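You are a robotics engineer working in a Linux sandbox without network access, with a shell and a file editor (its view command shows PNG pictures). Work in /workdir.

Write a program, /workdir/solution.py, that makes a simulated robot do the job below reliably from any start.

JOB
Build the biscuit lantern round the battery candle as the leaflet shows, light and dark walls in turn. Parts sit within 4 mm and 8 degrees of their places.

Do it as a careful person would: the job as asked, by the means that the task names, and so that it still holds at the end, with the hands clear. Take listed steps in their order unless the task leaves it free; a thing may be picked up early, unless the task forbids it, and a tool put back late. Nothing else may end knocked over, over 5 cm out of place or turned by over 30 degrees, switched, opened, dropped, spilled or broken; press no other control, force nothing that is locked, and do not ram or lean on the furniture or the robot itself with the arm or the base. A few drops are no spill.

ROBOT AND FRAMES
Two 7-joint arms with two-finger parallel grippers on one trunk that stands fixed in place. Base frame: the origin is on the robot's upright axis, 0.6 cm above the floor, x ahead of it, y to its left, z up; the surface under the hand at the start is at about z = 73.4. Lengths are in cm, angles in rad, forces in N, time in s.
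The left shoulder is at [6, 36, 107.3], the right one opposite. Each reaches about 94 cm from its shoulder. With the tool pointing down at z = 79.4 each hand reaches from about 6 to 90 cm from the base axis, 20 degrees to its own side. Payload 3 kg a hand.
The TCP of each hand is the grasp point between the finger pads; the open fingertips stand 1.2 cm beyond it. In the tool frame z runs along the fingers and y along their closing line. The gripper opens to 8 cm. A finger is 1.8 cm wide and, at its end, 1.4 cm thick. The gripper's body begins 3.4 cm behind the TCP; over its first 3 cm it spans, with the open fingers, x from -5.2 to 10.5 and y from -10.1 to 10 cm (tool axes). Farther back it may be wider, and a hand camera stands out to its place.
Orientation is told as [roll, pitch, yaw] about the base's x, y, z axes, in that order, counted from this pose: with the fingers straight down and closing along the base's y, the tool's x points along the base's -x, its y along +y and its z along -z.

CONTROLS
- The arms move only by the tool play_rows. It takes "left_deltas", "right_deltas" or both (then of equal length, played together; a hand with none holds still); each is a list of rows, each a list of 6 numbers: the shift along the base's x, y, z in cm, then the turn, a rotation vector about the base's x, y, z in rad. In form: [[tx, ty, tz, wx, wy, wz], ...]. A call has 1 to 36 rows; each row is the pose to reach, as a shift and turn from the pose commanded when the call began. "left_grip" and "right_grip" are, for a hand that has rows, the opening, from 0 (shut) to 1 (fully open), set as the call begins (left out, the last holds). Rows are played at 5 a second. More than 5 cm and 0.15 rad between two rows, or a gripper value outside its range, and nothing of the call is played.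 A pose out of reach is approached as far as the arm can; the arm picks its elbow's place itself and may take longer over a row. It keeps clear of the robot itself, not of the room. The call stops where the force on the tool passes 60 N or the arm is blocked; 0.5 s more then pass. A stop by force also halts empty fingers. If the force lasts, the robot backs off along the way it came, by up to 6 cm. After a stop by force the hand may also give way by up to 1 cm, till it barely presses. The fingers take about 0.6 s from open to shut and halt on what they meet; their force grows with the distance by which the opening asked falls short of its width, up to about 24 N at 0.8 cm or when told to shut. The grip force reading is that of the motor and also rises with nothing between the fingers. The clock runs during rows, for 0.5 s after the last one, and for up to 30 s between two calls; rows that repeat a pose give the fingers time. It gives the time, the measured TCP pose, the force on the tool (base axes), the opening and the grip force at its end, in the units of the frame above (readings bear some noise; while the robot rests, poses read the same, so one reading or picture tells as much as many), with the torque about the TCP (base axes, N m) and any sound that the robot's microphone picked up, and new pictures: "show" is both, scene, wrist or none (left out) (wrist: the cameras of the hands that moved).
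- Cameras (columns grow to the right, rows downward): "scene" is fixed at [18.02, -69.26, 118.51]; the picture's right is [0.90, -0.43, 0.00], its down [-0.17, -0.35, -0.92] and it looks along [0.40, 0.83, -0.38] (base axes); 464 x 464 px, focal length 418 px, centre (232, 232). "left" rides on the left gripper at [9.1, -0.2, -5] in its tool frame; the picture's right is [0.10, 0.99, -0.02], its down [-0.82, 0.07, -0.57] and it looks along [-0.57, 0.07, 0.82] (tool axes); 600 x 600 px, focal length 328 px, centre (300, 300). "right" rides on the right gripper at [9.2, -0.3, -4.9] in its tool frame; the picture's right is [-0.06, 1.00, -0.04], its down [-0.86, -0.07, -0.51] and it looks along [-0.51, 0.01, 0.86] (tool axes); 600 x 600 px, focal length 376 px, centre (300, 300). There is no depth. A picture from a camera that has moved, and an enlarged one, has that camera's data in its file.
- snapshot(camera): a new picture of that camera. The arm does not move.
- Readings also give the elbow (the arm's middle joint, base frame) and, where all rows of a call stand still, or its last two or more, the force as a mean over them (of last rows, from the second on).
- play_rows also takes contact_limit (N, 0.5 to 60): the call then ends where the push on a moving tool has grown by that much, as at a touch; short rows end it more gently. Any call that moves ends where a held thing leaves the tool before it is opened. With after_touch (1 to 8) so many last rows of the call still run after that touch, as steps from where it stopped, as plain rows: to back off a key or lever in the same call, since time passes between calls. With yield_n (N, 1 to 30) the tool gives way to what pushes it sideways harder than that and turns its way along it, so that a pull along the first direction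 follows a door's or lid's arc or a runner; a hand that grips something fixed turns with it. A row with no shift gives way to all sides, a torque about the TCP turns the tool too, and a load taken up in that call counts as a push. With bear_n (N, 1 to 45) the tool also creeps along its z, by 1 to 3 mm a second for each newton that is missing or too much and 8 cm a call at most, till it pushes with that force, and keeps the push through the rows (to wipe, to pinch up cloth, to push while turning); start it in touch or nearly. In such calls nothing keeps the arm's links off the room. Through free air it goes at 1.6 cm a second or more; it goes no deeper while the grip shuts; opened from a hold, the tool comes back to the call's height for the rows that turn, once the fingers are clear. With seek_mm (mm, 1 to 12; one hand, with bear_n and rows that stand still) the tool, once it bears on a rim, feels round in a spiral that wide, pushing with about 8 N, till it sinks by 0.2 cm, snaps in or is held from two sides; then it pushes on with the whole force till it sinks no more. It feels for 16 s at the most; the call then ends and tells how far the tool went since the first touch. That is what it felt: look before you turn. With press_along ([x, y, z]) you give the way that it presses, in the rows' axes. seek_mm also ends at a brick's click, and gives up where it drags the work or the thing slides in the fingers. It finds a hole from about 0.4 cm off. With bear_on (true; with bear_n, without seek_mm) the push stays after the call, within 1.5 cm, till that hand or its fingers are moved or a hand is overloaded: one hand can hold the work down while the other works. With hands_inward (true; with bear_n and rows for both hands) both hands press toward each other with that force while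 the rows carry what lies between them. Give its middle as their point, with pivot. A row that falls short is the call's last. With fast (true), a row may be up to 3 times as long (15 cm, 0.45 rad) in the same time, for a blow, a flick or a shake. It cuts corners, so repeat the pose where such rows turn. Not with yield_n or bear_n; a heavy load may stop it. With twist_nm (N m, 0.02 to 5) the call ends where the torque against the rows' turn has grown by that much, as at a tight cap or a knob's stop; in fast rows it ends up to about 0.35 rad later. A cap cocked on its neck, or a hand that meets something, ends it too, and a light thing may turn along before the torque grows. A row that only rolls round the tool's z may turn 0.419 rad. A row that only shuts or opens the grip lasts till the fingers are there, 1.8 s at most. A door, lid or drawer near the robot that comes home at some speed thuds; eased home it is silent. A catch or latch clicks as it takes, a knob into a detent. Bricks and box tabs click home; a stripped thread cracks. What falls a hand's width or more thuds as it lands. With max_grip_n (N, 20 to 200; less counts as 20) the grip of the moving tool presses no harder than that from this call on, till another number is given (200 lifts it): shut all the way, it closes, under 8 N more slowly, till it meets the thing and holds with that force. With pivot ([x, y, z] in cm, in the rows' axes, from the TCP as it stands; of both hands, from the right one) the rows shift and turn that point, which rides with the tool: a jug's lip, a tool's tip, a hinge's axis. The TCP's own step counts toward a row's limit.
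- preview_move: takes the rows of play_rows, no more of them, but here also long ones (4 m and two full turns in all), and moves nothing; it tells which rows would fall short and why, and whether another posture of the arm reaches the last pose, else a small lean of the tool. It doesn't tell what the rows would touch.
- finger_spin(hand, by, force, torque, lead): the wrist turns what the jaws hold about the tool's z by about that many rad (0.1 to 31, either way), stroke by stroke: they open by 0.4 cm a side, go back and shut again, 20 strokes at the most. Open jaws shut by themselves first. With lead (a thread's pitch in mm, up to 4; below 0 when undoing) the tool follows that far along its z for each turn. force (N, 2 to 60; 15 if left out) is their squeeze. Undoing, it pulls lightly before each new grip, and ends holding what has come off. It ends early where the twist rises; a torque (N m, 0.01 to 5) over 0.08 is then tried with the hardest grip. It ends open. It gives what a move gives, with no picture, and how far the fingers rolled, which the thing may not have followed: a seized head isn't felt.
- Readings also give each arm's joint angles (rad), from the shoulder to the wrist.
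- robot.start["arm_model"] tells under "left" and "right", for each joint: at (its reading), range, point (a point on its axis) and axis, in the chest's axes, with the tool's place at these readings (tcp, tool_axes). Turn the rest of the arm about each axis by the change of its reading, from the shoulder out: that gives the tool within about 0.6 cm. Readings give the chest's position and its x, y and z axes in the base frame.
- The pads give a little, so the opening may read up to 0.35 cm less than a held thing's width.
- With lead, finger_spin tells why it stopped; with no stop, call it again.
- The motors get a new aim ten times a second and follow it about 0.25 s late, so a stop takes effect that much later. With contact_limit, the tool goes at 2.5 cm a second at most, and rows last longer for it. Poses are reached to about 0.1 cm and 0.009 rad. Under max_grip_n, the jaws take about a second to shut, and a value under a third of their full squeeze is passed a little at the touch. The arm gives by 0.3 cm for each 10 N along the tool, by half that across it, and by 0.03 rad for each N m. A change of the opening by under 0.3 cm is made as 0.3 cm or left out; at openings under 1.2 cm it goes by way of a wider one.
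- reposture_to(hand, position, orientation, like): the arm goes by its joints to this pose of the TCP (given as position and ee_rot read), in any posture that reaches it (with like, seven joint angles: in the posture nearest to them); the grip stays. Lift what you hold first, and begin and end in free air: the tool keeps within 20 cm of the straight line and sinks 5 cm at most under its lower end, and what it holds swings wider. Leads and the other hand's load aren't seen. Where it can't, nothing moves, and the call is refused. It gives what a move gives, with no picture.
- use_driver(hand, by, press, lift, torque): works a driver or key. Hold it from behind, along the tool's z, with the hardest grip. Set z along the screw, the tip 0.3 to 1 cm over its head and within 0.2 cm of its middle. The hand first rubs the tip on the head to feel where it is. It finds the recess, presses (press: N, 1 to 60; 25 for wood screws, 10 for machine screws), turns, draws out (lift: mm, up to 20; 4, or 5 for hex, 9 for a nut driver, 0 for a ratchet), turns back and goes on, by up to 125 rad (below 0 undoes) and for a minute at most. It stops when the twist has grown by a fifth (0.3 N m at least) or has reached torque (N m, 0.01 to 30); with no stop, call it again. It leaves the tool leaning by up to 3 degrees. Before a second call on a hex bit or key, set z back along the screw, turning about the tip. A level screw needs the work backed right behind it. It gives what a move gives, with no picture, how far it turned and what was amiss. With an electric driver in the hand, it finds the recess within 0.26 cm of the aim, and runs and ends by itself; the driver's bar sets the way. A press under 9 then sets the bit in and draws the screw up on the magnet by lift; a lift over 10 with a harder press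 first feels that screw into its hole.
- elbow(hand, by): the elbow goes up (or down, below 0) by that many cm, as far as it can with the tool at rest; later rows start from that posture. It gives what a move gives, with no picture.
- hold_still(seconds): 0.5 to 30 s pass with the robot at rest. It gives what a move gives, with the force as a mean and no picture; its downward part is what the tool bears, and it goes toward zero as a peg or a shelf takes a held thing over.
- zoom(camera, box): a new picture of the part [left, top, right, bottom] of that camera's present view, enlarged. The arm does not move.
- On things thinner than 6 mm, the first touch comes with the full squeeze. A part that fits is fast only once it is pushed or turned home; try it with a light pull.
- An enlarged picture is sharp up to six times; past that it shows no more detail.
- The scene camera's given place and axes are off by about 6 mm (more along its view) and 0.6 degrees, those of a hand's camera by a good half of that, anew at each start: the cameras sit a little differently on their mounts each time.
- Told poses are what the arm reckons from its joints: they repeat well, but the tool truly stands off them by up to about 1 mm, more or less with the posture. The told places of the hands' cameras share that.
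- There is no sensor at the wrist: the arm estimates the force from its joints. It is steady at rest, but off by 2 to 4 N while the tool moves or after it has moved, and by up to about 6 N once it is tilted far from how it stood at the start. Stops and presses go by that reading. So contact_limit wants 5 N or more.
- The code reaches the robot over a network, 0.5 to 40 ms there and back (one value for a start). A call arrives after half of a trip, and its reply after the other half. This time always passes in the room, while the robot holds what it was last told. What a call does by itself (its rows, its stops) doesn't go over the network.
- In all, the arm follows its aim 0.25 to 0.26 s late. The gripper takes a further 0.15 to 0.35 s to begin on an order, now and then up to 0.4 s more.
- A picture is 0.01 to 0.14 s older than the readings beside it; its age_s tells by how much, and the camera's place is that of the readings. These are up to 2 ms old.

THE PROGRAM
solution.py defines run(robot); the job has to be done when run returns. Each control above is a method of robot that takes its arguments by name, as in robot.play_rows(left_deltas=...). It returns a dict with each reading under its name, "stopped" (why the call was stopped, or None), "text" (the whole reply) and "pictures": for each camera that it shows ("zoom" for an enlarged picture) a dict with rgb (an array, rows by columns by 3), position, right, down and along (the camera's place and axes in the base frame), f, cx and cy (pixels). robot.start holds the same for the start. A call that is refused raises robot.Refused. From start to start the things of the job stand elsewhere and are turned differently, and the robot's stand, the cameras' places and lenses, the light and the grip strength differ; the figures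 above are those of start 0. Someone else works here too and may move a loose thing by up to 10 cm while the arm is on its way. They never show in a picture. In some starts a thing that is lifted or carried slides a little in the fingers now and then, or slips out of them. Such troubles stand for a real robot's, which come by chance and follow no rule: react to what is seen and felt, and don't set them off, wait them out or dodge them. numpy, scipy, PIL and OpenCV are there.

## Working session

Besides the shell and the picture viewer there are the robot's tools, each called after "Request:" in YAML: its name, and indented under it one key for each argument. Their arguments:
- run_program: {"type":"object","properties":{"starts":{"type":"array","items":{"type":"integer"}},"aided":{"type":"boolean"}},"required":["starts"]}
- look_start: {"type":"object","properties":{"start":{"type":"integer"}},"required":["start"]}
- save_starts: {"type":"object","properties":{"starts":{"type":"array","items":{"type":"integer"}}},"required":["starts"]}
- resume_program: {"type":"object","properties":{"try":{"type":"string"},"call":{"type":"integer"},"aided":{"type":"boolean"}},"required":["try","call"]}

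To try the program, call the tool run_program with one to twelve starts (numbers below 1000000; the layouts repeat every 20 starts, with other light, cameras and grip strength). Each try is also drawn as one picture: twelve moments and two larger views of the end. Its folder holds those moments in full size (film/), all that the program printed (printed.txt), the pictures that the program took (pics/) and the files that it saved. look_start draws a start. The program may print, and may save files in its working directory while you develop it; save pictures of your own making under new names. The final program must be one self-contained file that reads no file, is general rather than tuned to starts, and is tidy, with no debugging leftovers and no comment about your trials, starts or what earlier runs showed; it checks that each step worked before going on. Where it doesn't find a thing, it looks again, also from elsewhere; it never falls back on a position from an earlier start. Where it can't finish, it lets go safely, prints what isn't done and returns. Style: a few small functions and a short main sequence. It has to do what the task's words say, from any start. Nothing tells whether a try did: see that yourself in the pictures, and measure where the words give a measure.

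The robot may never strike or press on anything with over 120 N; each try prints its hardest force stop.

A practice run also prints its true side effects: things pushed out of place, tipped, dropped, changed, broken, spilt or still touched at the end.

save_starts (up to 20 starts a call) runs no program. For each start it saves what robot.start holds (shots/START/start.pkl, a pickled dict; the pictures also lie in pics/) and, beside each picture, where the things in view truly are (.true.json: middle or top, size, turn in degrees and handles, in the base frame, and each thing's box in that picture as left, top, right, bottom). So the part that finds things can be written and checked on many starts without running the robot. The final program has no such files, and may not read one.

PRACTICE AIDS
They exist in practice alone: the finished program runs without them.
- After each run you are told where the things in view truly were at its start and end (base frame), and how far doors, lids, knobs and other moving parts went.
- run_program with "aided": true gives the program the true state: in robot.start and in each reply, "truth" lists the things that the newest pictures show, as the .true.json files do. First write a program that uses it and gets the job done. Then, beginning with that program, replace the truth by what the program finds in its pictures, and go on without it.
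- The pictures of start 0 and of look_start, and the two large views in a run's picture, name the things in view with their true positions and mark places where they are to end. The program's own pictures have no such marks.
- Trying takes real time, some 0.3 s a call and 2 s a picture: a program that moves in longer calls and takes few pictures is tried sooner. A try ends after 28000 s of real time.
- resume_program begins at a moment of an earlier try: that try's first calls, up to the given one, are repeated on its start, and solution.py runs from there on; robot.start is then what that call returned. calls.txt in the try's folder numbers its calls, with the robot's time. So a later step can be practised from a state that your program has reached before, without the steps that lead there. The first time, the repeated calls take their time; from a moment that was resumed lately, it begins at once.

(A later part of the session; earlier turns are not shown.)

```bash
cd /workdir && cat src/c_vision.py src/d_find.py
```

```text
# ---------------------------------------------------------------- seeing

class View:
    """One picture with its camera's pose and white, and the triangles of the hands that screen it."""

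    def __init__(self, picture, pose, white, screens):
        self.rgb = np.asarray(picture["rgb"], np.float32)
        self.pose, self.f = pose, picture["f"]
        self.centre = np.array([picture["cx"], picture["cy"]]) - 0.5
        self.white, self.screens = white, screens

    def project(self, points):
        local = (points - self.pose[:3, 3]) @ self.pose[:3, :3]
        return local[..., :2] / np.maximum(local[..., 2:], 0.1) * self.f + self.centre

    def shows(self, pixels):
        return ((pixels > 2) & (pixels < len(self.rgb) - 3)).all(axis=-1)

    def colours(self, pixels):
        """Colours at these pixels, as shares of white."""
        grid = pixels.reshape(len(pixels), -1, 2).astype(np.float32)
        found = cv2.remap(self.rgb, grid, None, cv2.INTER_LINEAR, borderMode=cv2.BORDER_REPLICATE)
        return found.reshape(pixels.shape[:-1] + (3,)) / self.white.astype(np.float32)


def edge_profiles(view, shape, pose, step, span, screens):
    """Contrast across each visible model edge, in steps (cm), and how a small motion of the part shifts that edge."""
    point, along, outward = shape.outline(pose, view.pose[:3, 3], view.screens + list(screens))
    keep = np.flatnonzero(view.shows(view.project(moved(pose, point))))
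    if len(keep) < 8:
        return np.zeros((0, 2 * span + 1)), np.zeros((0, 6))
    keep = keep[::1 + len(keep) // 500]
    point, along = moved(pose, point[keep]), along[keep] @ pose[:3, :3].T
    pixel = view.project(point)
    scale = view.f / np.mean((point - view.pose[:3, 3]) @ view.pose[:3, 2])
    tangent = unit(view.project(point + 0.01 * along) - pixel)
    normal = tangent[:, ::-1] * [1, -1]
    motions = [X, Y, Z] + [np.cross(axis, point - pose[:3, 3]) for axis in (X, Y, Z)]
    shifts = [np.sum((view.project(point + 1e-3 * m) - pixel) * normal, axis=1) / scale / 1e-3 for m in motions]

    def strip(offset):
        across = (np.arange(-span, span + 1) * step * scale + offset)[:, None, None] * normal[:, None, None]
        beside = np.linspace(-1, 1, 4)[:, None] * np.clip(0.08 * scale, 1, 4) * tangent[:, None, None]
        return view.colours(pixel[:, None, None] + across + beside).mean(axis=2)

    half = max(0.7 * step * scale, 1.2)
    change = np.sqrt(strip(half)) - np.sqrt(strip(-half))
    return norm(2 * change - 1.4 * change.mean(axis=2, keepdims=True), axis=2), np.array(shifts).T


def nudged(pose, twist):
    """The pose shifted, and turned about its own origin, in base axes."""
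    return frame(pose[:3, 3] + twist[:3], twist[3:]) @ frame(-pose[:3, 3]) @ pose


def best_twist(support, shifts, start, spread):
    """Random search for the motion that puts most edges on their support; unit is the allowed give."""
    rng = np.random.default_rng(0)
    rows, span = np.arange(len(support)), support.shape[1] // 2
    best, cover = start, np.eye(6) * spread ** 2
    for count in 3000, 700, 700, 700:
        trials = np.vstack([best, rng.multivariate_normal(best, cover, count)])
        index = np.clip(np.rint((trials - start) @ shifts.T), -span, span).astype(int) + span
        score = support[rows, index].mean(axis=1) - 0.002 * np.sum(trials ** 2, axis=1)
        elite = trials[np.argsort(-score)[:25]]
        best, cover = elite[0], np.cov(elite.T) * 0.7
    return best


def fit(shape, pose, views, give, screens=(), steps=(0.1, 0.05, 0.025, 0.012, 0.012)):
    """Pose that lays the model's edges on those in the pictures, and the share of edges that are met.

    give: six twists (columns, or their diagonal) by which the pose may well be off."""
    give, x, quality = np.diag(give) if np.ndim(give) == 1 else give, np.zeros(6), 0.0
    for stage, step in enumerate(steps):
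        span = 24 if stage == 0 else 12
        found = [edge_profiles(view, shape, nudged(pose, give @ x), step, span, screens) for view in views]
        contrast, shifts = np.vstack([f[0] for f in found]), np.vstack([f[1] for f in found]) @ give / step
        if len(contrast) == 0:
            return pose, 0.0
        support = contrast ** 2 / (contrast ** 2 + 0.05 ** 2)
        if step > 0.02:
            spread = min(1.0, span / 3 / np.sqrt(np.mean(np.sum(shifts ** 2, axis=1))))
            x = best_twist(ndimage.gaussian_filter1d(support, 0.8, axis=1), shifts, x, spread)
            continue
        offsets, rows = np.arange(-span, span + 1), np.arange(len(contrast))
        contrast = ndimage.gaussian_filter1d(contrast, 1, axis=1)
        peaks = (contrast == ndimage.maximum_filter1d(contrast, 3, axis=1)) * (abs(offsets) < span) * support
        index = np.argmax(peaks * np.exp(-(offsets / 7) ** 2), axis=1)
        wanted = offsets[index] + shifts @ x
        for _ in range(8):
            weight = peaks[rows, index] / (1 + ((wanted - shifts @ x) / 2.5) ** 2)
            x = np.linalg.solve(shifts.T * weight @ shifts + 40 * np.eye(6), shifts.T * weight @ wanted)
        quality = np.mean(peaks[rows, index] * (abs(wanted - shifts @ x) < 7))
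    return nudged(pose, give @ x), quality


def alike(kind, colours, upness=1.0):
    """How near these colours are to that of the kind, on faces that look up by so much."""
    tone = np.log(colours + 0.02) @ [[0, 1, 0], [1, -1, 1], [0, 0, -1]] + 0.75 * (1 - upness) * X
    misses = (tone - TONES[kind]) / [0.55, 0.12, 0.14 + 0.12 * abs(TONES[kind][2])]
    return np.exp(-0.5 * np.sum(misses ** 2, axis=-1)).astype(np.float32)


def likeness(kind, shape, pose, views):
    """Share of the part's faces that show in its colour."""
    skin = shape.skin[shape.skin[:, 6] == 0]
    skin = skin[::1 + len(skin) // 300]
    points, normals = moved(pose, skin[:, :3]), skin[:, 3:6] @ pose[:3, :3].T
    met, seen = 0, 1e-9
    for view in views:
        sight, pixels = view.pose[:3, 3] - points, view.project(points)
        area = np.maximum(np.sum(normals * sight, axis=1), 0) / norm(sight, axis=1) ** 3 * view.shows(pixels)
        met, seen = met + area @ alike(kind, view.colours(pixels), normals[:, 2:]), seen + area.sum()
    return met / seen


class Survey:
    """Pictures laid over each other on level sheets above the board; things are sharp on the sheet at their height."""
    CELL = np.array([0.2, 0.2, 0.4])

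    def __init__(self, views, board):
        self.views, self.board = views, board
        self.grid = np.mgrid[-140:115, -200:200, 0:1].T[0].swapaxes(0, 1) * self.CELL
        self.sheet, self.stain = functools.cache(self.sheet), functools.cache(self.stain)

    def sheet(self, level):
        """Mean colours, and mean strength of edges in each of eight directions."""
        points = moved(self.board, self.grid + level * self.CELL * Z)
        colours, field, cover = 0, 0, 1e-12
        for view in self.views:
            pixels = view.project(points)
            flat = np.sqrt(view.colours(pixels))
            vivid = 2 * flat - 1.4 * flat.mean(axis=2, keepdims=True)
            slope = (cv2.Sobel(vivid, -1, 0, 1) + 1j * cv2.Sobel(vivid, -1, 1, 0)) / 4
            weight = view.shows(pixels) / np.sum((points - view.pose[:3, 3]) ** 2, axis=2) ** 2
            field = field - weight * np.sum(slope ** 2, axis=2) / (np.sum(abs(slope) ** 2, axis=2) + 0.07 ** 2)
            colours, cover = colours + weight[..., None] * flat, cover + weight
        edges = [(field / cover * np.exp(-1j * angle)).real.astype(np.float32) for angle in circle(8)]
        return (colours / cover[..., None]) ** 2, edges

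    def stain(self, level, kind):
        return alike(kind, self.sheet(level)[0])

    def match(self, kind, shape, rest):
        """How well the part's top outline and colour are met at each cell, with the part posed as rest."""
        point, along, _ = shape.outline(rest, 500 * Z)
        along = along @ rest[:3, :3].T
        edges = np.c_[moved(rest, point) / self.CELL, np.arctan2(along[:, 1], along[:, 0]) * 8 / np.pi]
        faces = moved(rest, shape.skin[shape.skin[:, 3:6] @ rest[2, :3] > 0.4, :3]) / self.CELL
        edges, faces = (np.rint(np.random.default_rng(0).permutation(a)[:n]).astype(int) for a, n in ((edges, 60), (faces, 20)))
        outline = sum(np.roll(self.sheet(level)[1][way % 8], (-i, -j), (0, 1)) for i, j, level, way in edges)
        colour = sum(np.roll(self.stain(level, kind), (-i, -j), (0, 1)) for i, j, level in faces)
        return outline / len(edges) * np.sqrt(colour / len(faces))

    def peaks(self, kind, shape, rests, count):
        """The best poses, one for a place, from among the rests at each cell."""
        scores = np.array([self.match(kind, shape, rest) for rest in rests])
        best = scores.max(axis=0)
        order = np.argsort(-(best * (best == ndimage.maximum_filter(best, 7))).ravel())[:count]
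        return [(best[i, j], self.board @ frame(self.grid[i, j]) @ rests[scores[:, i, j].argmax()])
                for i, j in zip(*np.unravel_index(order, best.shape))]


def rests(kind, shape, table, fallen):
    """Ways in which a part stands or leans on the board's edge, or else lies, with its middle over the origin."""
    if kind == "base":
        ways = [(0, circle(12) / 6, [0])]
    elif kind == "roof":
        ways = [(0.2, circle(24), [table, 0])] if fallen else [(0, circle(12) / 6, [0])]
    elif kind in FLAT:
        ways = [(np.pi / 2, circle(36), [table, 0, 0.8, 1.5])] if fallen else [(0, circle(24) / 2, [0])]
    elif fallen:
        ways = [(tilt, circle(12), [table, 0, 1.6]) for tilt in (0.3, 0.7, np.pi / 2, 1.9, 2.4)]
        ways += [(tilt, [0], np.arange(table, 3.5, 0.4)) for tilt in (0, np.pi)]
    else:
        ways = [(0, [0], [table, 0]), (0.3, circle(4), [table]), (0.6, circle(4), [table])]
    turned = [(spun(heading) @ spun(tilt, X) @ frame(-shape.middle), ground)
              for tilt, headings, grounds in ways for heading in headings for ground in grounds]
    return [raised(pose, ground - moved(pose, shape.corners)[:, 2].min()) for pose, ground in turned]
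```

```bash
cd /workdir && cat src/e_arm.py src/f_setup.py
```

```text
# ---------------------------------------------------------------- the arms

FINGER = Shape(box((-0.9, 0, -0.7), (0.9, 1.4, 1.2)), box((-1, 0.2, -3.4), (1, 2.4, -0.7)), spacing=0.8)
PALM = Shape(box((-2.3, -10.2, -5), (2.3, 10.2, -3.4)), box((-5.4, -1.8, -8), (-2.3, 1.8, -3.9)), spacing=0.95)
WRIST = Shape(box((-3.2, -10.2, -9.7), (3.2, 10.2, -5)), disc(5, -28, -9.7, 8), spacing=2.5)
CAMERA = Shape(box((-1.9, -2, -3.4), (2.5, 2, 1.1)), box((-6, -0.8, -5), (-1.9, 0.8, -1)), spacing=1.0)


class Arm:
    """One arm with its gripper and hand camera."""

    def __init__(self, robot, side):
        self.robot, self.side, self.sign = robot, side, 1 if side == "left" else -1
        self.model = {key: np.array(value) for key, value in robot.start["arm_model"][side].items()}
        self.chest = np.array(robot.start["chest position"])
        self.shoulder = self.chest + self.model["point"][0]
        self.home = frame(self.shoulder + [36, 8 * self.sign, 0]) @ DOWN
        self.read(robot.start)
        picture = robot.start["pictures"][side]
        camera = frame(picture["position"])
        camera[:3, :3] = np.transpose([picture["right"], picture["down"], picture["along"]])
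        self.mount = inv(self.pose) @ frame(camera[:3, 3], turn_of(camera))
        self.f, self.width, self.white = picture["f"], len(picture["rgb"]), np.full(3, 180.0)
        self.aim, self.other, self.held, self.hold = self.pose, None, None, None

    def read(self, reply):
        turn = Rotation.from_euler("xyz", reply[self.side + "_ee_rot"]).as_rotvec()
        self.pose = frame(reply[self.side + "_position"], turn) @ DOWN
        self.gap = reply[self.side + "_finger_gap"]

    def points(self, gap):
        """Points all over the hand, in the tool's frame."""
        finger = FINGER.points + gap / 2 * Y
        return np.vstack([finger, finger * [1, -1, 1], PALM.points, WRIST.points, CAMERA.points + self.mount[:3, 3]])

    def screen(self, pose, gap):
        finger = FINGER.triangles + gap / 2 * Y
        return moved(pose, np.vstack([finger, finger * [1, -1, 1], PALM.triangles, WRIST.triangles]))

    def bearing(self, point):
        return np.arctan2(point[..., 1] - self.shoulder[1], point[..., 0] - self.shoulder[0])

    def split(self, pose):
        """Place, lean and heading of the tool; the heading is counted within the wrist's range."""
        lean = swing(-Z, pose[..., :3, 2])
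        middle = self.bearing(pose[..., :3, 3] - 20 * pose[..., :3, 2]) + self.sign * self.model["range"][6].mean()
        heading = (turn_of(frame(turn=-lean) @ pose @ DOWN)[..., 2] - middle + np.pi) % (2 * np.pi) - np.pi + middle
        return np.concatenate([pose[..., :3, 3], lean, heading[..., None]], axis=-1)

    def forward(self, joints):
        """Tool poses, and the joints' axes and places, for rows of joint angles."""
        pose, axes, points = frame(np.tile(self.chest, (len(joints), 1))), [], []
        for angle, axis, point in zip((joints - self.model["at"]).T, unit(self.model["axis"]), self.model["point"]):
            axes.append(pose[:, :3, :3] @ axis)
            points.append(moved(pose, [point])[:, 0])
            pose = pose @ frame(point, angle[:, None] * axis) @ frame(-point)
        tool = frame(self.model["tcp"])
        tool[:3, :3] = self.model["tool_axes"].T
        return pose @ tool, np.array(axes), np.array(points)

    def solve(self, poses):
        """Which poses are reached, elbow up and with room to spare, and points along the arm in each of them."""
        low, high = (self.model["range"] + [0.2, -0.2]).T
        low[3] = 0.85
        bearing = self.bearing(poses[:, :3, 3])
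        joints = np.tile([0, 0.4, 0, 1.7, 0, 1.0, 0], (len(poses), 1))
        joints[:, 0], joints[:, 6] = -self.sign * bearing, self.sign * (self.split(poses)[:, 6] - bearing)
        for _ in range(18):
            pose, axes, points = self.forward(joints)
            error = np.c_[(poses - pose)[:, :3, 3] / 30, turn_of(poses @ inv(pose))]
            jacobian = np.concatenate([np.cross(axes, pose[:, :3, 3] - points) / 30, axes], axis=2).transpose(1, 2, 0)
            jacobian[:, :, 2] *= 0.3
            back = jacobian.transpose(0, 2, 1)
            change = (back @ np.linalg.solve(jacobian @ back + 0.003 * np.eye(6), error[..., None]))[..., 0]
            joints = np.clip(joints + np.clip(change, -0.4, 0.4) * [1, 1, 0.3, 1, 1, 1, 1], low, high)
        hand = moved(poses, [[0, 0, -15], [0, 7, -6], [0, -7, -6], [7, 0, -6], [0, 0, 0]])
        limbs = np.concatenate([np.linspace(points[3], points[5], 6, axis=1), hand], axis=1)
        return norm(error, axis=1) < 0.003, limbs

    def path(self, stops, pace):
        """Poses, one for each row, from the first stop through the others at up to pace cm a row."""
        stops, rows = self.split(np.array(stops)), []
        for start, way in zip(stops, np.diff(stops, axis=0)):
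            count = int(np.ceil(max(0.1, norm(way[:3]) / pace, (norm(way[3:6]) + abs(way[6])) / 0.14)))
            rows += [start + way * (i + 1) / count for i in range(count)]
        rows = np.array(rows)
        return frame(rows[:, :3], rows[:, 3:6]) @ spun(rows[:, 6]) @ DOWN

    def play(self, goals, pace, gap=None, **options):
        """Play rows through the goals; gives the reason why they were not reached, or None."""
        poses = self.path([self.aim, *goals], pace)
        if gap is not None:
            options[self.side + "_grip"] = float(np.clip(gap / 8, 0, 1))
        for rows in np.array_split(poses, (len(poses) + 35) // 36):
            deltas = np.c_[(rows - self.aim)[:, :3, 3], turn_of(rows @ inv(self.aim))]
            reply = self.robot.play_rows(**{self.side + "_deltas": deltas.tolist()}, **options)
            self.read(reply)
            if self.held:
                self.held.pose = self.pose @ self.hold
            miss = twist_of(inv(rows[-1]) @ self.pose)
            if reply["stopped"] or norm(miss[:3]) > 0.5 or norm(miss[3:]) > 0.04:
                self.aim = self.pose
                return reply["stopped"] or "it fell short"
            self.aim = rows[-1] @ frame(0.2 * miss[:3], 0.2 * miss[3:])
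        return None

    def move(self, *goals, pace=4.0, **options):
        reason = self.play(goals, pace, **options)
        if reason:
            raise Trouble(f"the {self.side} arm stopped: {reason}")

    def picture(self, target=None, radius=None):
        """The hand camera's whole view, or an enlarged one of a ball round the target."""
        camera, window = self.pose @ self.mount, [0, 0, self.width, self.width]
        if target is not None:
            local = moved(inv(camera), [target])[0]
            half = int(np.clip(radius * norm(local) / local[2] ** 2 * self.f, self.width / 12, self.width / 2))
            u, v = np.clip(local[:2] / local[2] * self.f + self.width / 2, half, self.width - half).astype(int).tolist()
            window = [u - half, v - half, u + half, v + half]
        picture = self.robot.zoom(camera=self.side, box=window)["pictures"]["zoom"]
        return View(picture, camera, self.white, [arm.screen(arm.pose, arm.gap) for arm in (self, self.other)])

    def facing(self, target, turned, distance):
        """Poses, turned so from pointing down, in which the camera sees the target clear of the fingers."""
        return frame(target) @ turned @ DOWN @ frame(-self.mount[:3, 3] - distance * unit(Z - 0.38 * X))

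    def vantage(self, target, heading, distance, lean=0.0):
        """Reachable pose that shows the target to the camera; the tool leans outward as far as it has to."""
        across = np.cross(unit((target - self.shoulder) * [1, 1, 0]), Z)
        poses = self.facing(target, spun(np.arange(lean, 1.0, 0.1), across) @ spun(heading), distance)
        return poses[np.argmax(self.solve(poses)[0])]

    def park(self):
        if norm(self.aim - self.home) > 1:
            self.move(raised(self.aim, max(0, self.home[2, 3] - self.aim[2, 3] - 8)), self.home)


# ---------------------------------------------------------------- finding the base and truing the cameras

def spot_base(view, height):
    """How well the white double ring of the base shows on a level plane at this height, where, and how large."""
    cell, best = 0.25, (0, None, 1)
    ground = np.stack(np.meshgrid(np.arange(30, 105, cell), np.arange(-45, 50, cell), height, indexing="ij"), -1)[:, :, 0]
    pixels = view.project(ground)
    blue = ndimage.gaussian_filter(view.colours(pixels)[..., 2] * view.shows(pixels), 1.2)
    spread = np.sqrt(ndimage.uniform_filter(blue ** 2, 61) - ndimage.uniform_filter(blue, 61) ** 2 + 0.002)
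    radius = np.hypot(*np.mgrid[-30:31, -30:31]) * cell
    for size in np.arange(0.84, 1.13, 0.02):
        pattern = np.interp(radius / size, [1.5, 2.1, 2.7, 3.5, 4.2, 4.8, 5.5, 6.5], [0, 0.8, 0, 0, 1, 0.6, 1, 0])
        score = cv2.filter2D(blue, -1, (pattern - pattern.mean()) / pattern.std() / pattern.size) / spread
        best = max(best, (score.max(), ground.reshape(-1, 3)[score.argmax()], size), key=lambda found: found[0])
    return best


def seek_base(arms):
    """Rough place of the base's rails, from one outlook after another till they show clearly."""
    for ahead, aside, heading in (50, 26, 0.5), (56, 12, 0.1), (48, 30, 0), (62, 24, 1.0):
        found = []
        for arm in arms:
            arm.other.park()
            arm.move(frame([ahead, arm.sign * aside, 108], -arm.sign * heading * Z) @ DOWN)
            found.append(spot_base(arm.picture(), TABLE + 4))
        score, place, _ = max(found, key=lambda spot: spot[0])
        if score > 0.6:
            return place
    raise Trouble("the base was not found")


def sight_base(view, shape, height):
    """Pose of a base of scale 1 that fits this picture, or None."""
    score, place, size = spot_base(view, height)
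    if score < 0.4:
        return None
    place = view.pose[:3, 3] + (place - view.pose[:3, 3]) / size
    give = np.diag([0.4, 0.4, 0, 0.01, 0.01, 0.07])
    give[:3, 2] = 0.03 * (place - view.pose[:3, 3])
    starts = frame(place - 2.6 * Z) @ spun(np.radians([-24, -12, 0, 12, 24]))
    pose, quality = max((fit(shape, start, [view], give) for start in starts), key=lambda found: found[1])
    pose, quality = fit(shape, max(pose @ spun(circle(6)), key=np.trace), [view], give)
    return pose if quality > 0.6 else None


def sight_all_round(arm, shape, place):
    """(Arm, tool pose, base as the camera sees it) from several sides; the rails also give the camera's white."""
    rails = moved(spun(circle(6)), [[5.45, y, RAIL] for y in range(-2, 3)]).reshape(-1, 3)
    sightings, whites = [], []
    arm.other.park()
    for heading, distance, lean in (1.2, 25, 0), (0, 42, 0), (0, 30, 0.55), (0, 23, 0), (-1.5, 36, 0.4), (-2.9, 25, 0):
        arm.play([arm.vantage(place, arm.bearing(place) + arm.sign * heading, distance, lean)] * 3, pace=4)
        view = arm.picture(place - Z, 11)
        pose = sight_base(view, shape, place[2])
        if pose is not None:
            sightings.append((arm, arm.pose, inv(view.pose) @ pose))
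            whites.append(view.colours(view.project(moved(pose, rails))) * view.white)
    if len(sightings) < 3:
        raise Trouble("the base does not show clearly")
    arm.white = np.percentile(np.vstack(whites), 75, axis=0)
    return sightings


def true_up(arms, sightings):
    """Pose and scale of the base on which the sightings agree once the cameras' mounts are corrected."""
    def errors(x):
        mounts = {arm: arm.mount @ frame(fix[:3], fix[3:]) for arm, fix in zip(arms, x[5:].reshape(2, 6))}
        misses = [twist_of(inv(frame(x[:3], x[3] * Z)) @ tool @ mounts[arm] @ frame(seen[:3, 3] * x[4], turn_of(seen)))
                  for arm, tool, seen in sightings]
        return np.r_[np.ravel(misses / np.repeat([0.03, 0.0015], 3)), x[5:] / np.repeat([0.3, 0.006] * 2, 3)]

    arm, tool, seen = sightings[0]
    start = np.r_[twist_of(tool @ arm.mount @ seen)[[0, 1, 2, 5]], 1, np.zeros(12)]
    x = optimize.least_squares(errors, start, loss="soft_l1", f_scale=1.5, x_scale="jac").x
    if np.percentile(abs(errors(x)), 85) > 6:
        raise Trouble("the views of the base do not agree")
    for arm, fix in zip(arms, x[5:].reshape(2, 6)):
        arm.mount = arm.mount @ frame(fix[:3], fix[3:])
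    return frame(x[:3], x[3] * Z), x[4]
```

```bash
cd /workdir && cat src/g_bench.py src/h_plan.py
```

```text
# ---------------------------------------------------------------- what stands where

STILL, SLIDING = np.diag([0.1, 0.1, 0.04, 0.01, 0.01, 0.03]), np.diag([0.2, 0.2, 0.02, 0.001, 0.001, 0.03])
LEANING = np.diag([0.25, 0.25, 0.15, 0.1, 0.1, 0.08])


class Bench:
    """The two arms, the board, and the parts that lie loose or are built in."""

    def __init__(self, arms):
        place, shape = seek_base(arms), Shape(*SOLIDS["base"])
        self.board, self.scale = true_up(arms, [seen for arm in arms[::-1] for seen in sight_all_round(arm, shape, place)])
        self.shapes = {kind: Shape(*[solid * self.scale for solid in solids]) for kind, solids in SOLIDS.items()}
        self.holders, self.base = (Thing(kind, self.shapes[kind], self.board) for kind in ("holders", "base"))
        self.arms, self.built, self.loose, self.surveys = arms, [self.base], [], 0

    def without(self, *things):
        return [thing for thing in [self.holders] + self.built + self.loose if thing not in things]

    def refit(self, thing, views, give, tries=1):
        """Put the thing's model where the views show it; gives how well they do, or 0 if they do not."""
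        screens = [moved(near.pose, near.shape.triangles) for near in self.without(thing)
                   if norm(near.middle - thing.middle) < near.shape.radius + 9]
        rng, quality = np.random.default_rng(0), -1
        for spread in [0] + [1.5] * (tries - 1):
            found = fit(thing.shape, nudged(thing.pose, give @ rng.normal(0, spread, 6)), views, give, screens)
            if found[1] > quality + 0.02:
                pose, quality = found
            if quality > 0.7:
                break
        colour = likeness(thing.kind, thing.shape, pose, views)
        if quality < 0.42 or colour < 0.1:
            return 0
        change = pose @ inv(thing.pose)
        for rider in self.built[self.built.index(thing):] if thing in self.built else [thing]:
            rider.pose = change @ rider.pose
        return quality * colour ** 0.3

    def survey(self):
        """Look over the whole board with both cameras, each time from other places, and find the loose parts."""
        views, turn = [], 0.45 * np.sin(2.0 * self.surveys)
        self.surveys += 1
        for arm in sorted(self.arms, key=lambda arm: -norm(arm.aim - arm.home)):
            arm.other.park()
            for x, y, heading in (-4, 3, 0), (-10, 22, 0), (-12, 20, -1.57), (8, 18, -1.57):
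                arm.play([arm.vantage(moved(self.board, [[x, y * arm.sign, 0]])[0], (heading + turn) * arm.sign, 37)] * 2, pace=4)
                views.append(arm.picture())
        self.detect(views)

    def detect(self, views):
        sheets, found, self.loose = Survey(views, self.board), [], []
        for fallen in False, True:
            for kind in dict.fromkeys(self.missing()):
                shape = self.shapes[kind]
                poses = rests(kind, shape, -BOARD_THICKNESS * self.scale, fallen)
                for _, pose in sheets.peaks(kind, shape, poses, 4 * STEPS.count(kind)):
                    part = Thing(kind, shape, pose)
                    near = sorted(views, key=lambda view: norm(view.pose[:3, 3] - part.middle) - 99 * view.shows(view.project(part.middle)))
                    standing = pose[2, 2] > 0.999 and not fallen and shape.radius > 3.2
                    found.append((self.refit(part, near[:4], SLIDING * 1.5 if standing else LEANING), part))
            self.loose = []
            for merit, part in sorted(found, key=lambda entry: -entry[0]):
                if merit > 0.4 and part.kind in self.missing() and not any(overlap(part, thing) for thing in self.without()):
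                    self.loose.append(part)

    def missing(self):
        return list((Counter(STEPS) - Counter(thing.kind for thing in self.without())).elements())


def overlap(part, thing):
    """Whether much of the part lies inside the thing."""
    points, skin = moved(inv(thing.pose) @ part.pose, part.shape.points[::10]), thing.shape.skin
    distance, nearest = cKDTree(skin[:, :3]).query(points)
    return np.mean((distance < 1) & (np.sum((points - skin[nearest, :3]) * skin[nearest, 3:6], axis=1) < 0.3 * distance - 0.15)) > 0.08 \
        or norm(part.middle - thing.middle) < 0.5


class Relief:
    """Height of the bench at each place: as it is, and widened by a margin and by what may stand beyond the board."""
    CELL, HALF = 0.2, 300

    def __init__(self, bench, things):
        self.board = bench.board
        self.places = (np.indices((2 * self.HALF,) * 2).transpose(1, 2, 0) - self.HALF) * self.CELL
        beyond = abs(self.places - BOARD_MIDDLE * bench.scale) - BOARD_HALF * bench.scale
        self.outside = beyond.max(axis=2)
        ground = np.where(self.outside < 0.2, 0, -BOARD_THICKNESS * bench.scale)
        tops = np.full(ground.shape, -9.0)
        for thing in things:
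            np.maximum.at(tops, *self.cells(moved(thing.pose, thing.shape.points)))
        leaflet = np.minimum((beyond[..., 0] - 2) * 1.4, 27) - 99 * (self.places[..., 0] < 0)
        wares = np.where(beyond[..., 1] > 2.5, 8.5, -9)
        self.near = np.maximum(ground + 0.1, ndimage.maximum_filter(tops, 3) + 0.2)
        self.wide = np.max([ground, ndimage.maximum_filter(tops, 11) + 0.6, leaflet, wares], axis=0)

    def cells(self, points):
        x, y, z = np.moveaxis(moved(inv(self.board), points), -1, 0)
        return tuple(np.clip(a / self.CELL + self.HALF + 0.5, 0, 2 * self.HALF - 1).astype(int) for a in (x, y)), z

    def rise(self, poses, points):
        """How far the points have to rise, in each pose, to be well clear of everything."""
        cells, height = self.cells(moved(poses, points))
        return (self.wide[cells] - height).max(axis=-1)

    def strain(self, poses, points):
        """How far the points have to rise, in each pose, to be just clear, and how awkward the pose is then."""
        cells, height = self.cells(moved(poses, points))
        rise = (self.near[cells] - height).max(axis=1, initial=0)
        crowding = np.clip(self.wide[cells] - height - rise[:, None], 0, 1).mean(axis=1)
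        return rise, 0.5 * rise + 3 * np.sqrt(crowding) + 1.2 * np.arccos(np.clip(-poses[:, 2, 2], -1, 1))

    def free_spots(self):
        """Poses, in the board's frame, at the most open places on it."""
        room = np.minimum(ndimage.distance_transform_edt(self.near < 0.5) * self.CELL, 2 - self.outside)
        order = np.argsort(-(room * (room == ndimage.maximum_filter(room, 25))).ravel())[:3]
        return np.vstack([frame([*place, 0]) @ spun(circle(12)) for place in self.places.reshape(-1, 2)[order]])


# ---------------------------------------------------------------- planning

PITCHES = np.radians([0, 10, -10, 20, -20, 28, -28, 36, -36, 45, -45, 55, -55])
OPENING, LETTING_GO = 1.0, 0.6


@dataclass
class Site:
    """Where a part is to go: poses on the thing that bears it, how deep it goes in, how far it may slide home."""
    bearer: Thing
    seats: np.ndarray
    depth: float = 0.0
    slide: float = 0.1


def site_for(bench, kind):
    bearer, offset, headings, depth, slide = SEATS[kind]
    bearer = next(thing for thing in bench.built if thing.kind == bearer)
    seats = spun(headings) @ frame(offset * bench.scale)
    if kind in FLAT:
        seats = np.vstack([seats @ spun(np.pi / 2), seats @ spun(-np.pi / 2)])
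    taken = [inv(bearer.pose) @ thing.pose for thing in bench.built if thing.kind == kind]
    free = [all(norm((seat - pose)[:3, 3]) > 2 for pose in taken) for seat in seats]
    return Site(bearer, seats[free], depth * bench.scale, slide)


def width_of(part, tool):
    return np.ptp(moved(inv(tool) @ part.pose, part.shape.corners if part.kind != "roof" else
                        part.shape.corners[part.shape.corners[:, 2] > 2 * DECK])[:, 1])


def best_ending(arm, relief, site, holds, costs, width):
    """(Cost, index of the hold, seat) of the easiest way to bring a part so held to one of the site's seats."""
    ends = site.bearer.pose @ site.seats[:, None] @ inv(holds)
    rise, cost = np.swapaxes([relief.strain(tools, arm.points(width + LETTING_GO)) for tools in ends], 0, 1)
    cost = cost + costs + 0.08 * abs(arm.split(ends)[..., 6] - arm.bearing(ends[..., :3, 3]))
    options = np.argwhere((rise <= site.slide) & (ends[..., 2, 2] < -0.35))
    options = options[np.argsort(cost[tuple(options.T)])]
    for first in range(0, len(options), 200):
        batch = options[first:first + 200]
        for seat, hold in batch[arm.solve(ends[tuple(batch.T)])[0]]:
            return cost[seat, hold], hold, site.seats[seat]
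    return np.inf, None, None


def plan(bench, part, site, ignored=()):
    """(Cost, arm, tool pose for the grip, seat) of the easiest way to take the part to the site, or None."""
    relief, routes = Relief(bench, bench.without(part, *ignored)), []
    for arm, (height, slack, headings) in itertools.product(bench.arms, GRIPS[part.kind]):
        tools = part.pose @ frame(height * bench.scale * Z) @ spun(headings)[:, None] @ DOWN @ spun(PITCHES, Y)
        tools = tools[(tools[..., 2, 2] < -0.5) & (abs(tools[..., 2, 1]) < 0.25)]
        if len(tools) == 0 or arm.sign * part.middle[1] < -22:
            continue
        width = width_of(part, tools[0])
        rise, costs = relief.strain(tools, arm.points(width + OPENING))
        tools = raised(tools, rise)
        costs += 0.08 * abs(arm.split(tools)[:, 6] - arm.bearing(part.middle)) - 0.01 * arm.sign * part.middle[1]
        costs += abs(tools[:, 2, 1]) + 2 * (headings is EDGES)
        free = (rise <= slack) & arm.solve(tools)[0]
        if free.any():
            cost, index, seat = best_ending(arm, relief, site, inv(tools[free]) @ part.pose, costs[free], width)
            routes += [(cost, arm, tools[free][index], seat)] * (index is not None)
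    return min(routes, key=lambda route: route[0], default=None)


def blocker(bench, part, site):
    """One of the fewest loose neighbours without which the part could be taken to the site, or None."""
    near = [other for other in bench.loose if 0 < norm(other.middle - part.middle) < 14]
    near.sort(key=lambda other: norm(other.middle - part.middle))
    for count in 1, 2, 3:
        for others in itertools.combinations(near[:5], count):
            if plan(bench, part, site, others):
                return others[0]
    return None


def outlook(bench, arm, part, end, hold):
    """Pose from which the other arm, well clear of this one, best sees the part on its way into the seat."""
    watcher, pose = arm.other, raised(end, 2) @ hold
    target, points = moved(pose, [part.shape.middle])[0], moved(pose, part.shape.edges[::8, 0])
    headings = watcher.sign * np.radians(np.arange(-95, 40, 15))
    turned = (spun(headings)[:, None] @ spun([-0.45, -0.7], Y)).reshape(-1, 4, 4)
    poses = np.vstack([watcher.facing(target, turned, distance) for distance in (36, 43, 50, 58)] + [[watcher.home]])
    reached, limbs = watcher.solve(poses)
    worker = arm.solve(arm.path([arm.aim, raised(end, 12), end], 4))[1].reshape(-1, 3)
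    apart = cKDTree(worker).query(np.concatenate([limbs, (2 * limbs + limbs[-1]) / 3], axis=1))[0].min(axis=1)
    screens = np.vstack([arm.screen(end, width_of(part, part.pose @ inv(hold))) + 2 * Z]
                        + [moved(thing.pose, thing.shape.triangles) for thing in bench.without(part) if "wall" in thing.kind])
    eyes, own = (poses @ watcher.mount)[:, :3, 3], unit((end @ arm.mount)[:3, 3] - target)
    worth = np.array([np.mean(~hidden(eye, points, screens)) for eye in eyes]) + 0.05
    worth *= (0.3 + norm(np.cross(unit(eyes - target), own), axis=1)) / np.sqrt(norm(eyes - target, axis=1))
    worth *= reached & (apart > 19) & (poses[:, 2, 3] > bench.board[2, 3] + 22)
    return poses[np.argmax(worth[:-1])] if worth[:-1].any() else watcher.home
```

```bash
cd /workdir && cat src/i_job.py dev/log.py dev/exp2.py build.sh
```

```text
# ---------------------------------------------------------------- handling

def travel(bench, arm, goal, gap=None):
    """Take the hand, and what it holds, over everything on the bench to above the goal."""
    points = arm.points(max(arm.gap, gap or 0))
    if arm.held:
        points = np.vstack([points, moved(arm.hold, arm.held.shape.points[::3])])
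    way = arm.path([arm.aim, arm.aim, goal], 1.5)
    height = np.max(way[:, 2, 3] + Relief(bench, bench.without(arm.held)).rise(way, points)) + 1.5
    start, end = (raised(pose, max(0, height - pose[2, 3])) for pose in (arm.aim, goal))
    arm.move(start, start, start, end, end, pace=3, gap=gap)


def inspect(bench, part):
    """Views of the part from close by and two sides, to which its model is fitted."""
    arm = min(bench.arms, key=lambda arm: norm(arm.shoulder - part.middle))
    arm.other.park()
    views = []
    for heading in -1.5, 0:
        goal = arm.vantage(part.middle, arm.bearing(part.middle) + arm.sign * heading, 26)
        travel(bench, arm, goal, gap=8)
        views.append(arm.picture(part.middle, part.shape.radius + 2))
    if not bench.refit(part, views, LEANING, tries=6):
        raise Trouble(f"the {part.kind} is not where it was seen")
    return views


def pick(bench, arm, part, tool, views):
    """Check from just above that the part is still there, take it and lift it."""
    hold, width = inv(tool) @ part.pose, width_of(part, tool)
    above = moved(part.pose, part.shape.corners)[:, 2].max() + 2.5 - tool[2, 3]
    arm.move(raised(tool, above), raised(tool, above), pace=1.5)
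    view = arm.picture()
    if not bench.refit(part, [view], STILL) or not bench.refit(part, views + [view], STILL):
        raise Trouble(f"the {part.kind} has moved")
    tool = frame((part.pose @ inv(hold) - tool)[:3, 3] * [1, 1, 0]) @ tool
    arm.move(tool, tool, pace=0.5, contact_limit=12)
    arm.move(tool, pace=1, gap=0)
    arm.move(tool, pace=1)
    if not -0.45 < arm.gap - width < 0.25:
        arm.move(tool, gap=max(arm.gap, width) + OPENING)
        raise Trouble(f"the grip on the {part.kind} failed")
    arm.held, arm.hold = part, inv(arm.pose) @ part.pose
    arm.move(raised(tool, 2.5), pace=0.6)


def locate(bench, arm, site):
    """See with both cameras how the part lies in the fingers and where its bearer stands."""
    part = arm.held
    mouth = site.bearer.pose[:3, 3] if site.depth else part.middle
    radius = norm(part.middle - mouth) / 2 + 7
    views = [arm.picture(), arm.other.picture((part.middle + mouth) / 2, radius)]
    if site.depth:
        bench.refit(site.bearer, views, SLIDING if site.bearer is bench.base else STILL, tries=4)
    axes, lever = arm.pose[:3, :3], part.pose[:3, 3] - arm.pose[:3, 3]
    give = np.block([[axes, np.cross(axes.T, lever).T], [0 * axes, axes]]) * [0.25, 0.06, 0.3, 0.015, 0.06, 0.015]
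    if not bench.refit(part, views, give, tries=12):
        raise Trouble(f"the {part.kind} does not show in the fingers")
    arm.hold = inv(arm.pose) @ part.pose


def place(bench, arm, site, seat):
    """Line the held part up over the seat, lower it till it bears, and let go."""
    def tool(height):
        return raised(site.bearer.pose @ seat @ inv(arm.hold), height)

    part = arm.held
    travel(bench, arm, tool(site.depth + 1))
    locate(bench, arm, site)
    for _ in range(4):
        arm.move(tool((arm.pose - tool(0))[2, 3]), tool(site.depth + 0.8), tool(site.depth + 0.8), pace=1)
        locate(bench, arm, site)
        short = Relief(bench, bench.without(part)).strain(tool(0)[None], arm.points(arm.gap + LETTING_GO))[0][0]
        arm.move(tool(site.depth + 0.35), pace=0.3)
        arm.play([tool(short - 0.1)], pace=0.2, contact_limit=8)
        if (arm.pose - tool(short))[2, 3] < 0.25:
            return let_go(arm)
        arm.move(raised(arm.aim, (tool(site.depth + 0.8) - arm.aim)[2, 3]), pace=0.5)
    raise Trouble(f"the {part.kind} does not go into its seat")


def let_go(arm):
    part, arm.held = arm.held, None
    arm.move(arm.aim, gap=arm.gap + LETTING_GO + 0.1)
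    above = moved(part.pose, part.shape.corners)[:, 2].max() + 2.5 - arm.aim[2, 3]
    arm.move(arm.aim, raised(arm.aim, above), raised(arm.aim, above), pace=0.6)


def seated(bench, arm, part, site, seat):
    """Whether the cameras show the part, let go, in its seat."""
    views = [arm.picture(), arm.other.picture(part.middle, 9)]
    if site.depth:
        bench.refit(site.bearer, views, SLIDING if site.bearer is bench.base else STILL)
    part.pose = site.bearer.pose @ seat
    if not bench.refit(part, views, 1.5 * STILL, tries=4):
        return False
    miss = twist_of(inv(site.bearer.pose @ seat) @ part.pose)
    return norm(miss[:3]) < 0.35 and norm(miss[3:]) < 0.12


def transfer(bench, part, site):
    """Take the part to the site; where there is no room or reach for that, first set it or a neighbour aside."""
    views = inspect(bench, part)
    route = plan(bench, part, site)
    if route is None:
        aside = Site(bench.holders, Relief(bench, bench.without()).free_spots())
        first = blocker(bench, part, site) or (part if site.depth else None)
        if first is None:
            raise Trouble(f"the {part.kind} cannot be gripped where it is")
        transfer(bench, first, aside)
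        return False
    _, arm, tool, seat = route
    arm.other.park()
    travel(bench, arm, tool, gap=width_of(part, tool) + OPENING)
    hold = inv(tool) @ part.pose
    arm.other.move(outlook(bench, arm, part, raised(site.bearer.pose @ seat @ inv(hold), site.depth), hold), gap=8)
    pick(bench, arm, part, tool, views)
    place(bench, arm, site, seat)
    if not seated(bench, arm, part, site, seat):
        raise Trouble(f"the {part.kind} does not sit right")
    travel(bench, arm, arm.aim)
    return True


def stand_back(bench):
    """Set down what a hand still holds and lift both hands clear."""
    for arm in bench.arms:
        if arm.held and arm.gap > 0.3:
            relief = Relief(bench, bench.without(arm.held))
            site = Site(bench.holders, relief.free_spots(), slide=1.0)
            seat = best_ending(arm, relief, site, arm.hold[None], 0, arm.gap)[2]
            goal = bench.board @ seat @ inv(arm.hold)
            travel(bench, arm, goal)
            arm.play([goal], pace=0.4, contact_limit=8)
            let_go(arm)
        arm.held = None
        travel(bench, arm, arm.aim)


def add(bench, kind):
    """Build one part of this kind in, looking afresh and trying again after any trouble."""
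    trouble = None
    for _ in range(8):
        try:
            if trouble or all(part.kind != kind for part in bench.loose):
                bench.survey()
            trouble = None
            parts = [part for part in bench.loose if part.kind == kind]
            if not parts:
                raise Trouble(f"no {kind} was found")
            part = min(parts, key=lambda part: norm(part.middle - bench.base.middle))
            if transfer(bench, part, site_for(bench, kind)):
                bench.loose.remove(part)
                return bench.built.append(part)
        except Trouble as error:
            trouble = error
            print(f"Trouble: {error}")
            stand_back(bench)
    raise trouble or Trouble(f"no room could be made for the {kind}")


def run(robot):
    left, right = arms = [Arm(robot, "left"), Arm(robot, "right")]
    left.other, right.other = right, left
    steps = list(STEPS)
    try:
        bench = Bench(arms)
        while steps:
            add(bench, steps[0])
            steps.pop(0)
        print("The lantern is built.")
    except (Trouble, robot.Refused) as error:
        print(f"Not done: {', '.join(steps)} ({error})")
    for arm in arms:
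        arm.park()


# ======== development harness
import pickle,time,traceback
np.set_printoptions(precision=2,suppress=True,linewidth=200)
_o=[None];_T=[0];_n=[0];_R=[];_V=[];_last=[None];_np=[0]
def L(*a): print(f'{_T[0]:6.1f} c{_n[0]}',*a,file=_o[0],flush=True)
def tw(T): x=twist_of(T);return '['+' '.join(f'{v:.2f}' for v in x[:3])+' | '+' '.join(f'{v:.1f}' for v in np.degrees(x[3:]))+']'
class Spy:
    def __init__(s,r): s.r=r;s.start=r.start;s.Refused=r.Refused
    def __getattr__(s,n):
        def f(**k):
            d=getattr(s.r,n)(**k);_n[0]+=1;_T[0]=d.get('time_s',_T[0])
            if 'time_s' in d: _last[0]=d
            snd=[l for l in d['text'].split('\n') if 'sound' in l.lower() or 'thud' in l.lower()]
            if snd: L('SOUND',snd)
            return d
        return f
def wrap(owner,name,after=None,before=None):
    get=(lambda:owner[name]) if isinstance(owner,dict) else (lambda:getattr(owner,name));f=get()
    def g(*a,**k):
        b=before(*a,**k) if before else None
        r=f(*a,**k)
        if after: after(r,b,*a,**k)
        return r
    if isinstance(owner,dict): owner[name]=g
    else: setattr(owner,name,g)
G=globals();_fits=[]
def _pic(v,b,arm,*a):
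    v.id=len(_V);_V.append(dict(call=_n[0],side=arm.side,pose=v.pose,f=v.f,cx=v.centre[0]+.5,cy=v.centre[1]+.5,white=v.white,screens=[s.astype(np.float32) for s in v.screens],jpg=cv2.imencode('.jpg',v.rgb[...,::-1].astype(np.uint8),[1,97,cv2.IMWRITE_JPEG_SAMPLING_FACTOR,cv2.IMWRITE_JPEG_SAMPLING_FACTOR_444])[1]))
wrap(Arm,'picture',_pic)
wrap(G,'fit',lambda r,b,*a,**k:_fits.append(r))
wrap(G,'likeness',lambda r,b,kind,shape,pose,*a:_fits.append((pose,r)))
def _rb(bench,t,*a,**k): _fits.clear();return t.pose,[(x.kind,x.pose) for x in bench.without(t)]
def _ra(r,b,bench,t,views,give,*a,**k):
    if t not in bench.without(): return
    pose=_fits[-1][0];q=max(f[1] for f in _fits[:-1])
    _R.append(dict(kind=t.kind,before=b[0],after=pose,others=b[1],views=[v.id for v in views],give=give,r=r,q=q))
    d=frame(t.shape.middle);D=np.eye(4);D[:3,:3]=pose[:3,:3]@b[0][:3,:3].T;D[:3,3]=(pose@d-b[0]@d)[:3,3]
    L(f'   fit#{len(_R)-1} {t.kind} q{q:.2f} col{_fits[-1][1]:.2f} n{len(_fits)-1}',tw(D),'' if r else 'FAIL')
wrap(Bench,'refit',_ra,_rb)
def _play(r,b,arm,goals,pace,gap=None,**k):
    if r or k or gap==0: L('  play',arm.side,k,'miss',tw(inv(goals[-1])@arm.pose),'gap',arm.gap,'F',np.array(_last[0][arm.side+'_wrist_force']),r or '')
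wrap(Arm,'play',_play)
def _plan(r,b,bench,part,site,*a):
    if not r: return L('plan',part.kind,None,f'{time.process_time()-b:.1f}s')
    c,arm,tool,seat=r;L('plan',part.kind,f'cost {c:.2f}',arm.side,arm.split(tool),arm.split(site.bearer.pose@seat@inv(part.pose)@tool),f'{time.process_time()-b:.1f}s')
wrap(G,'plan',_plan,lambda *a:time.process_time())
def _det(r,b,bench,views):
    _R.append(dict(kind='survey',views=[v.id for v in views],others=[(x.kind,x.pose) for x in bench.without()],built=[(x.kind,x.pose) for x in bench.built]))
    L(f'survey#{len(_R)-1}',[(p.kind[:5],*p.middle.round(1).tolist(),int(np.degrees(np.arccos(min(1,p.pose[2,2]))))) for p in bench.loose],'MISSING' if bench.missing() else '',bench.missing())
wrap(Bench,'detect',_det)
wrap(G,'locate',lambda r,b,bench,arm,*a,**k:L('  slip',tw(arm.hold@inv(b))),lambda bench,arm,*a,**k:arm.hold)
wrap(G,'seated',lambda r,b,bench,arm,part,site,seat:L('SEATED' if r else 'NOT SEATED',part.kind,tw(inv(site.bearer.pose@seat)@part.pose)))
_B=[]
wrap(Bench,'__init__',lambda r,b,s,*a:(_B.append(s),L('base',tw(s.board),s.scale,[a.white for a in s.arms])))
wrap(Trouble,'__init__',lambda r,b,s,*a:L('TROUBLE',*a))
_run=run
def run(robot):
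    _o[0]=open('log.txt','w');t0=time.time()
    try: _run(Spy(robot))
    except Exception: print(traceback.format_exc()[-900:])
    pickle.dump(dict(R=_R,V=_V,s=_B[0].scale if _B else 1,board=_B[0].board if _B else None),open('log.pkl','wb'))
    L('real',time.time()-t0,'cpu',time.process_time())
def _run(robot):
    left, right = arms = [Arm(robot, "left"), Arm(robot, "right")]
    left.other, right.other = right, left
    b=Bench(arms);b.survey();nw=0
    for part in sorted(b.loose,key=lambda p:p.kind):
        if 'wall' in part.kind:
            nw+=1
            if nw in (3,6): continue
        r=plan(b,part,Site(b.holders,(inv(b.board)@part.pose)[None],slide=2))
        if not r: continue
        _,arm,tool,_=r;w=width_of(part,tool);arm.other.park();travel(b,arm,tool,gap=w+1);arm.move(raised(tool,4),raised(tool,4),pace=1.5)
        if not b.refit(part,[arm.picture()],STILL): travel(b,arm,arm.aim);continue
        arm.move(tool,tool,pace=.7);out=[]
        P=[0,.06,.12,.2,.06,0]
        if 'wall' in part.kind and nw in(2,5): P=[.06,'m',.06,0]
        if 'wall' in part.kind and nw==4: P=[.06,.06,.06,0]
        for d in P:
            arm.play([tool]*5,1,gap=0 if d=='m' else w-d,max_grip_n=20 if d=='m' else 200);arm.play([tool]*3,1)
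            out.append(f"{d}:{w-arm.gap:.2f}/{_last[0][arm.side+'_finger_force']}")
            if d in('m',.2): b.refit(part,[arm.picture()],STILL*.1)
            arm.play([tool]*3,1,gap=w+1)
        b.refit(part,[arm.picture()],STILL*.1)
        L('GRIP',part.kind,arm.side,f'w {w:.2f}',*out)
        arm.play([raised(tool,4)],.7);travel(b,arm,arm.aim)
#!/bin/sh
cat src/*.py "$@" > solution.py && python3 -c "import solution"
```

```bash
cd /workdir && for s in 200 201 203; do echo == $s; grep GRIP runs/010_start$s/log.txt; done; ls runs/010_start201; cat runs/010_start201/printed.txt | head -30
```

```text
== 200
 127.8 c73 GRIP arch wall left w 0.60 0:-0.07/0.1 0.06:0.01/1.2 0.12:0.01/4.0 0.2:0.01/4.2 0.06:0.05/20.5 0:0.01/2.1
 154.4 c93 GRIP arch wall left w 0.60 0.06:0.05/20.1 m:0.05/20.8 0.06:0.01/1.2 0:-0.01/0.3
 196.5 c120 GRIP candle right w 3.60 0:0.01/0.0 0.06:0.07/0.7 0.12:0.09/1.9 0.2:0.09/1.6 0.06:0.07/0.4 0:-0.03/0.0
 230.0 c146 GRIP crescent right w 0.68 0:-0.02/0.3 0.06:-0.00/1.9 0.12:-0.00/2.6 0.2:-0.00/6.6 0.06:-0.00/2.8 0:0.09/0.1
 266.7 c172 GRIP dome right w 3.54 0:-0.03/0.1 0.06:0.06/0.1 0.12:0.10/1.1 0.2:0.10/2.3 0.06:0.03/0.0 0:0.03/0.1
 308.9 c199 GRIP large ring left w 5.60 0:-0.04/0.1 0.06:0.05/0.1 0.12:0.11/0.9 0.2:0.13/1.5 0.06:0.03/0.1 0:0.03/0.0
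 350.6 c226 GRIP roof right w 1.40 0:-0.03/0.1 0.06:0.03/1.2 0.12:0.03/2.3 0.2:0.05/3.5 0.06:0.01/1.2 0:0.01/0.1
 388.3 c252 GRIP small ring right w 4.20 0:0.00/0.0 0.06:0.06/5.0 0.12:0.04/2.7 0.2:0.06/3.8 0.06:0.02/0.5 0:0.00/0.4
 423.8 c272 GRIP star wall left w 0.60 0.06:0.05/19.9 0.06:0.01/2.3 0.06:0.05/19.8 0:0.01/1.4
 448.3 c292 GRIP star wall left w 0.60 0.06:0.05/20.4 m:0.05/20.5 0.06:0.01/1.8 0:0.01/1.1
== 201
 133.3 c73 GRIP arch wall left w 0.59 0:-0.08/0.0 0.06:0.01/2.5 0.12:0.16/36.0 0.2:0.23/42.7 0.06:0.04/0.0 0:-0.08/0.1
 162.6 c93 GRIP arch wall left w 4.54 0.06:0.10/0.1 m:4.54/0.1 0.06:0.03/0.0 0:0.03/0.0
 201.2 c119 GRIP candle left w 3.58 0:-0.02/0.1 0.06:0.03/1.6 0.12:0.15/40.4 0.2:0.10/20.8 0.06:0.08/10.0 0:-0.02/0.0
 243.7 c146 GRIP crescent right w 0.67 0:-0.05/0.0 0.06:-0.03/0.0 0.12:0.09/0.1 0.2:0.12/0.0 0.06:-0.03/0.0 0:0.07/0.0
 282.7 c173 GRIP dome left w 3.51 0:0.01/0.2 0.06:0.08/1.7 0.12:0.15/8.1 0.2:0.15/0.1 0.06:0.05/0.1 0:-0.04/0.0
 326.1 c200 GRIP large ring right w 5.57 0:-0.05/0.0 0.06:0.05/0.0 0.12:0.17/0.1 0.2:0.17/0.0 0.06:0.05/0.1 0:-0.05/0.1
 367.4 c226 GRIP roof right w 1.40 0:0.01/0.7 0.06:0.01/0.4 0.12:0.25/43.2 0.2:0.18/2.7 0.06:0.08/0.0 0:-0.04/0.1
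 410.3 c253 GRIP small ring left w 4.16 0:0.01/0.2 0.06:0.06/2.8 0.12:0.08/3.2 0.2:0.22/0.0 0.06:0.03/0.0 0:0.03/0.1
 437.7 c272 GRIP star wall left w 0.59 0.06:0.01/5.1 0.06:0.16/36.9 0.06:-0.03/0.1 0:-0.08/0.0
 463.7 c292 GRIP star wall left w 0.59 0.06:0.01/2.3 m:0.21/19.0 0.06:0.01/0.2 0:0.04/0.1
== 203
 133.1 c73 GRIP arch wall left w 0.59 0:0.00/0.9 0.06:0.17/26.3 0.12:0.15/0.8 0.2:0.11/0.0 0.06:0.02/0.1 0:0.02/0.0
 158.0 c93 GRIP arch wall left w 0.59 0.06:0.00/2.1 m:0.15/18.2 0.06:0.13/0.1 0:0.06/0.1
 199.9 c120 GRIP candle left w 3.58 0:-0.05/0.1 0.06:0.02/1.5 0.12:0.13/31.7 0.2:0.10/18.6 0.06:0.15/29.5 0:0.02/0.7
 236.9 c146 GRIP crescent left w 0.67 0:-0.06/0.1 0.06:0.14/25.6 0.12:0.08/4.8 0.2:0.27/0.0 0.06:0.08/0.1 0:0.05/0.1
 273.2 c172 GRIP dome left w 3.52 0:0.00/0.2 0.06:0.00/0.0 0.12:0.11/0.0 0.2:0.15/1.6 0.06:0.07/0.0 0:-0.04/0.0
 308.7 c198 GRIP large ring left w 5.57 0:0.00/0.1 0.06:0.00/0.1 0.12:0.11/0.2 0.2:0.16/2.4 0.06:0.05/0.0 0:0.05/0.0
 351.3 c225 GRIP roof right w 1.40 0:-0.01/0.2 0.06:0.04/1.7 0.12:0.06/2.7 0.2:0.08/6.6 0.06:0.04/1.7 0:0.01/0.8
 392.2 c252 GRIP small ring left w 4.18 0:-0.04/0.0 0.06:0.07/0.0 0.12:0.11/1.4 0.2:0.11/2.5 0.06:0.02/0.0 0:0.02/0.1
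 420.1 c271 GRIP star wall left w 0.59 0.06:0.02/2.2 0.06:0.15/28.1 0.06:0.08/0.0 0:0.00/0.0
 446.7 c291 GRIP star wall left w 0.59 0.06:0.13/28.7 m:0.15/19.0 0.06:0.11/0.0 0:0.02/0.0
calls.txt
film
film.png
log.pkl
log.txt
pics
printed.txt
solution.py
```

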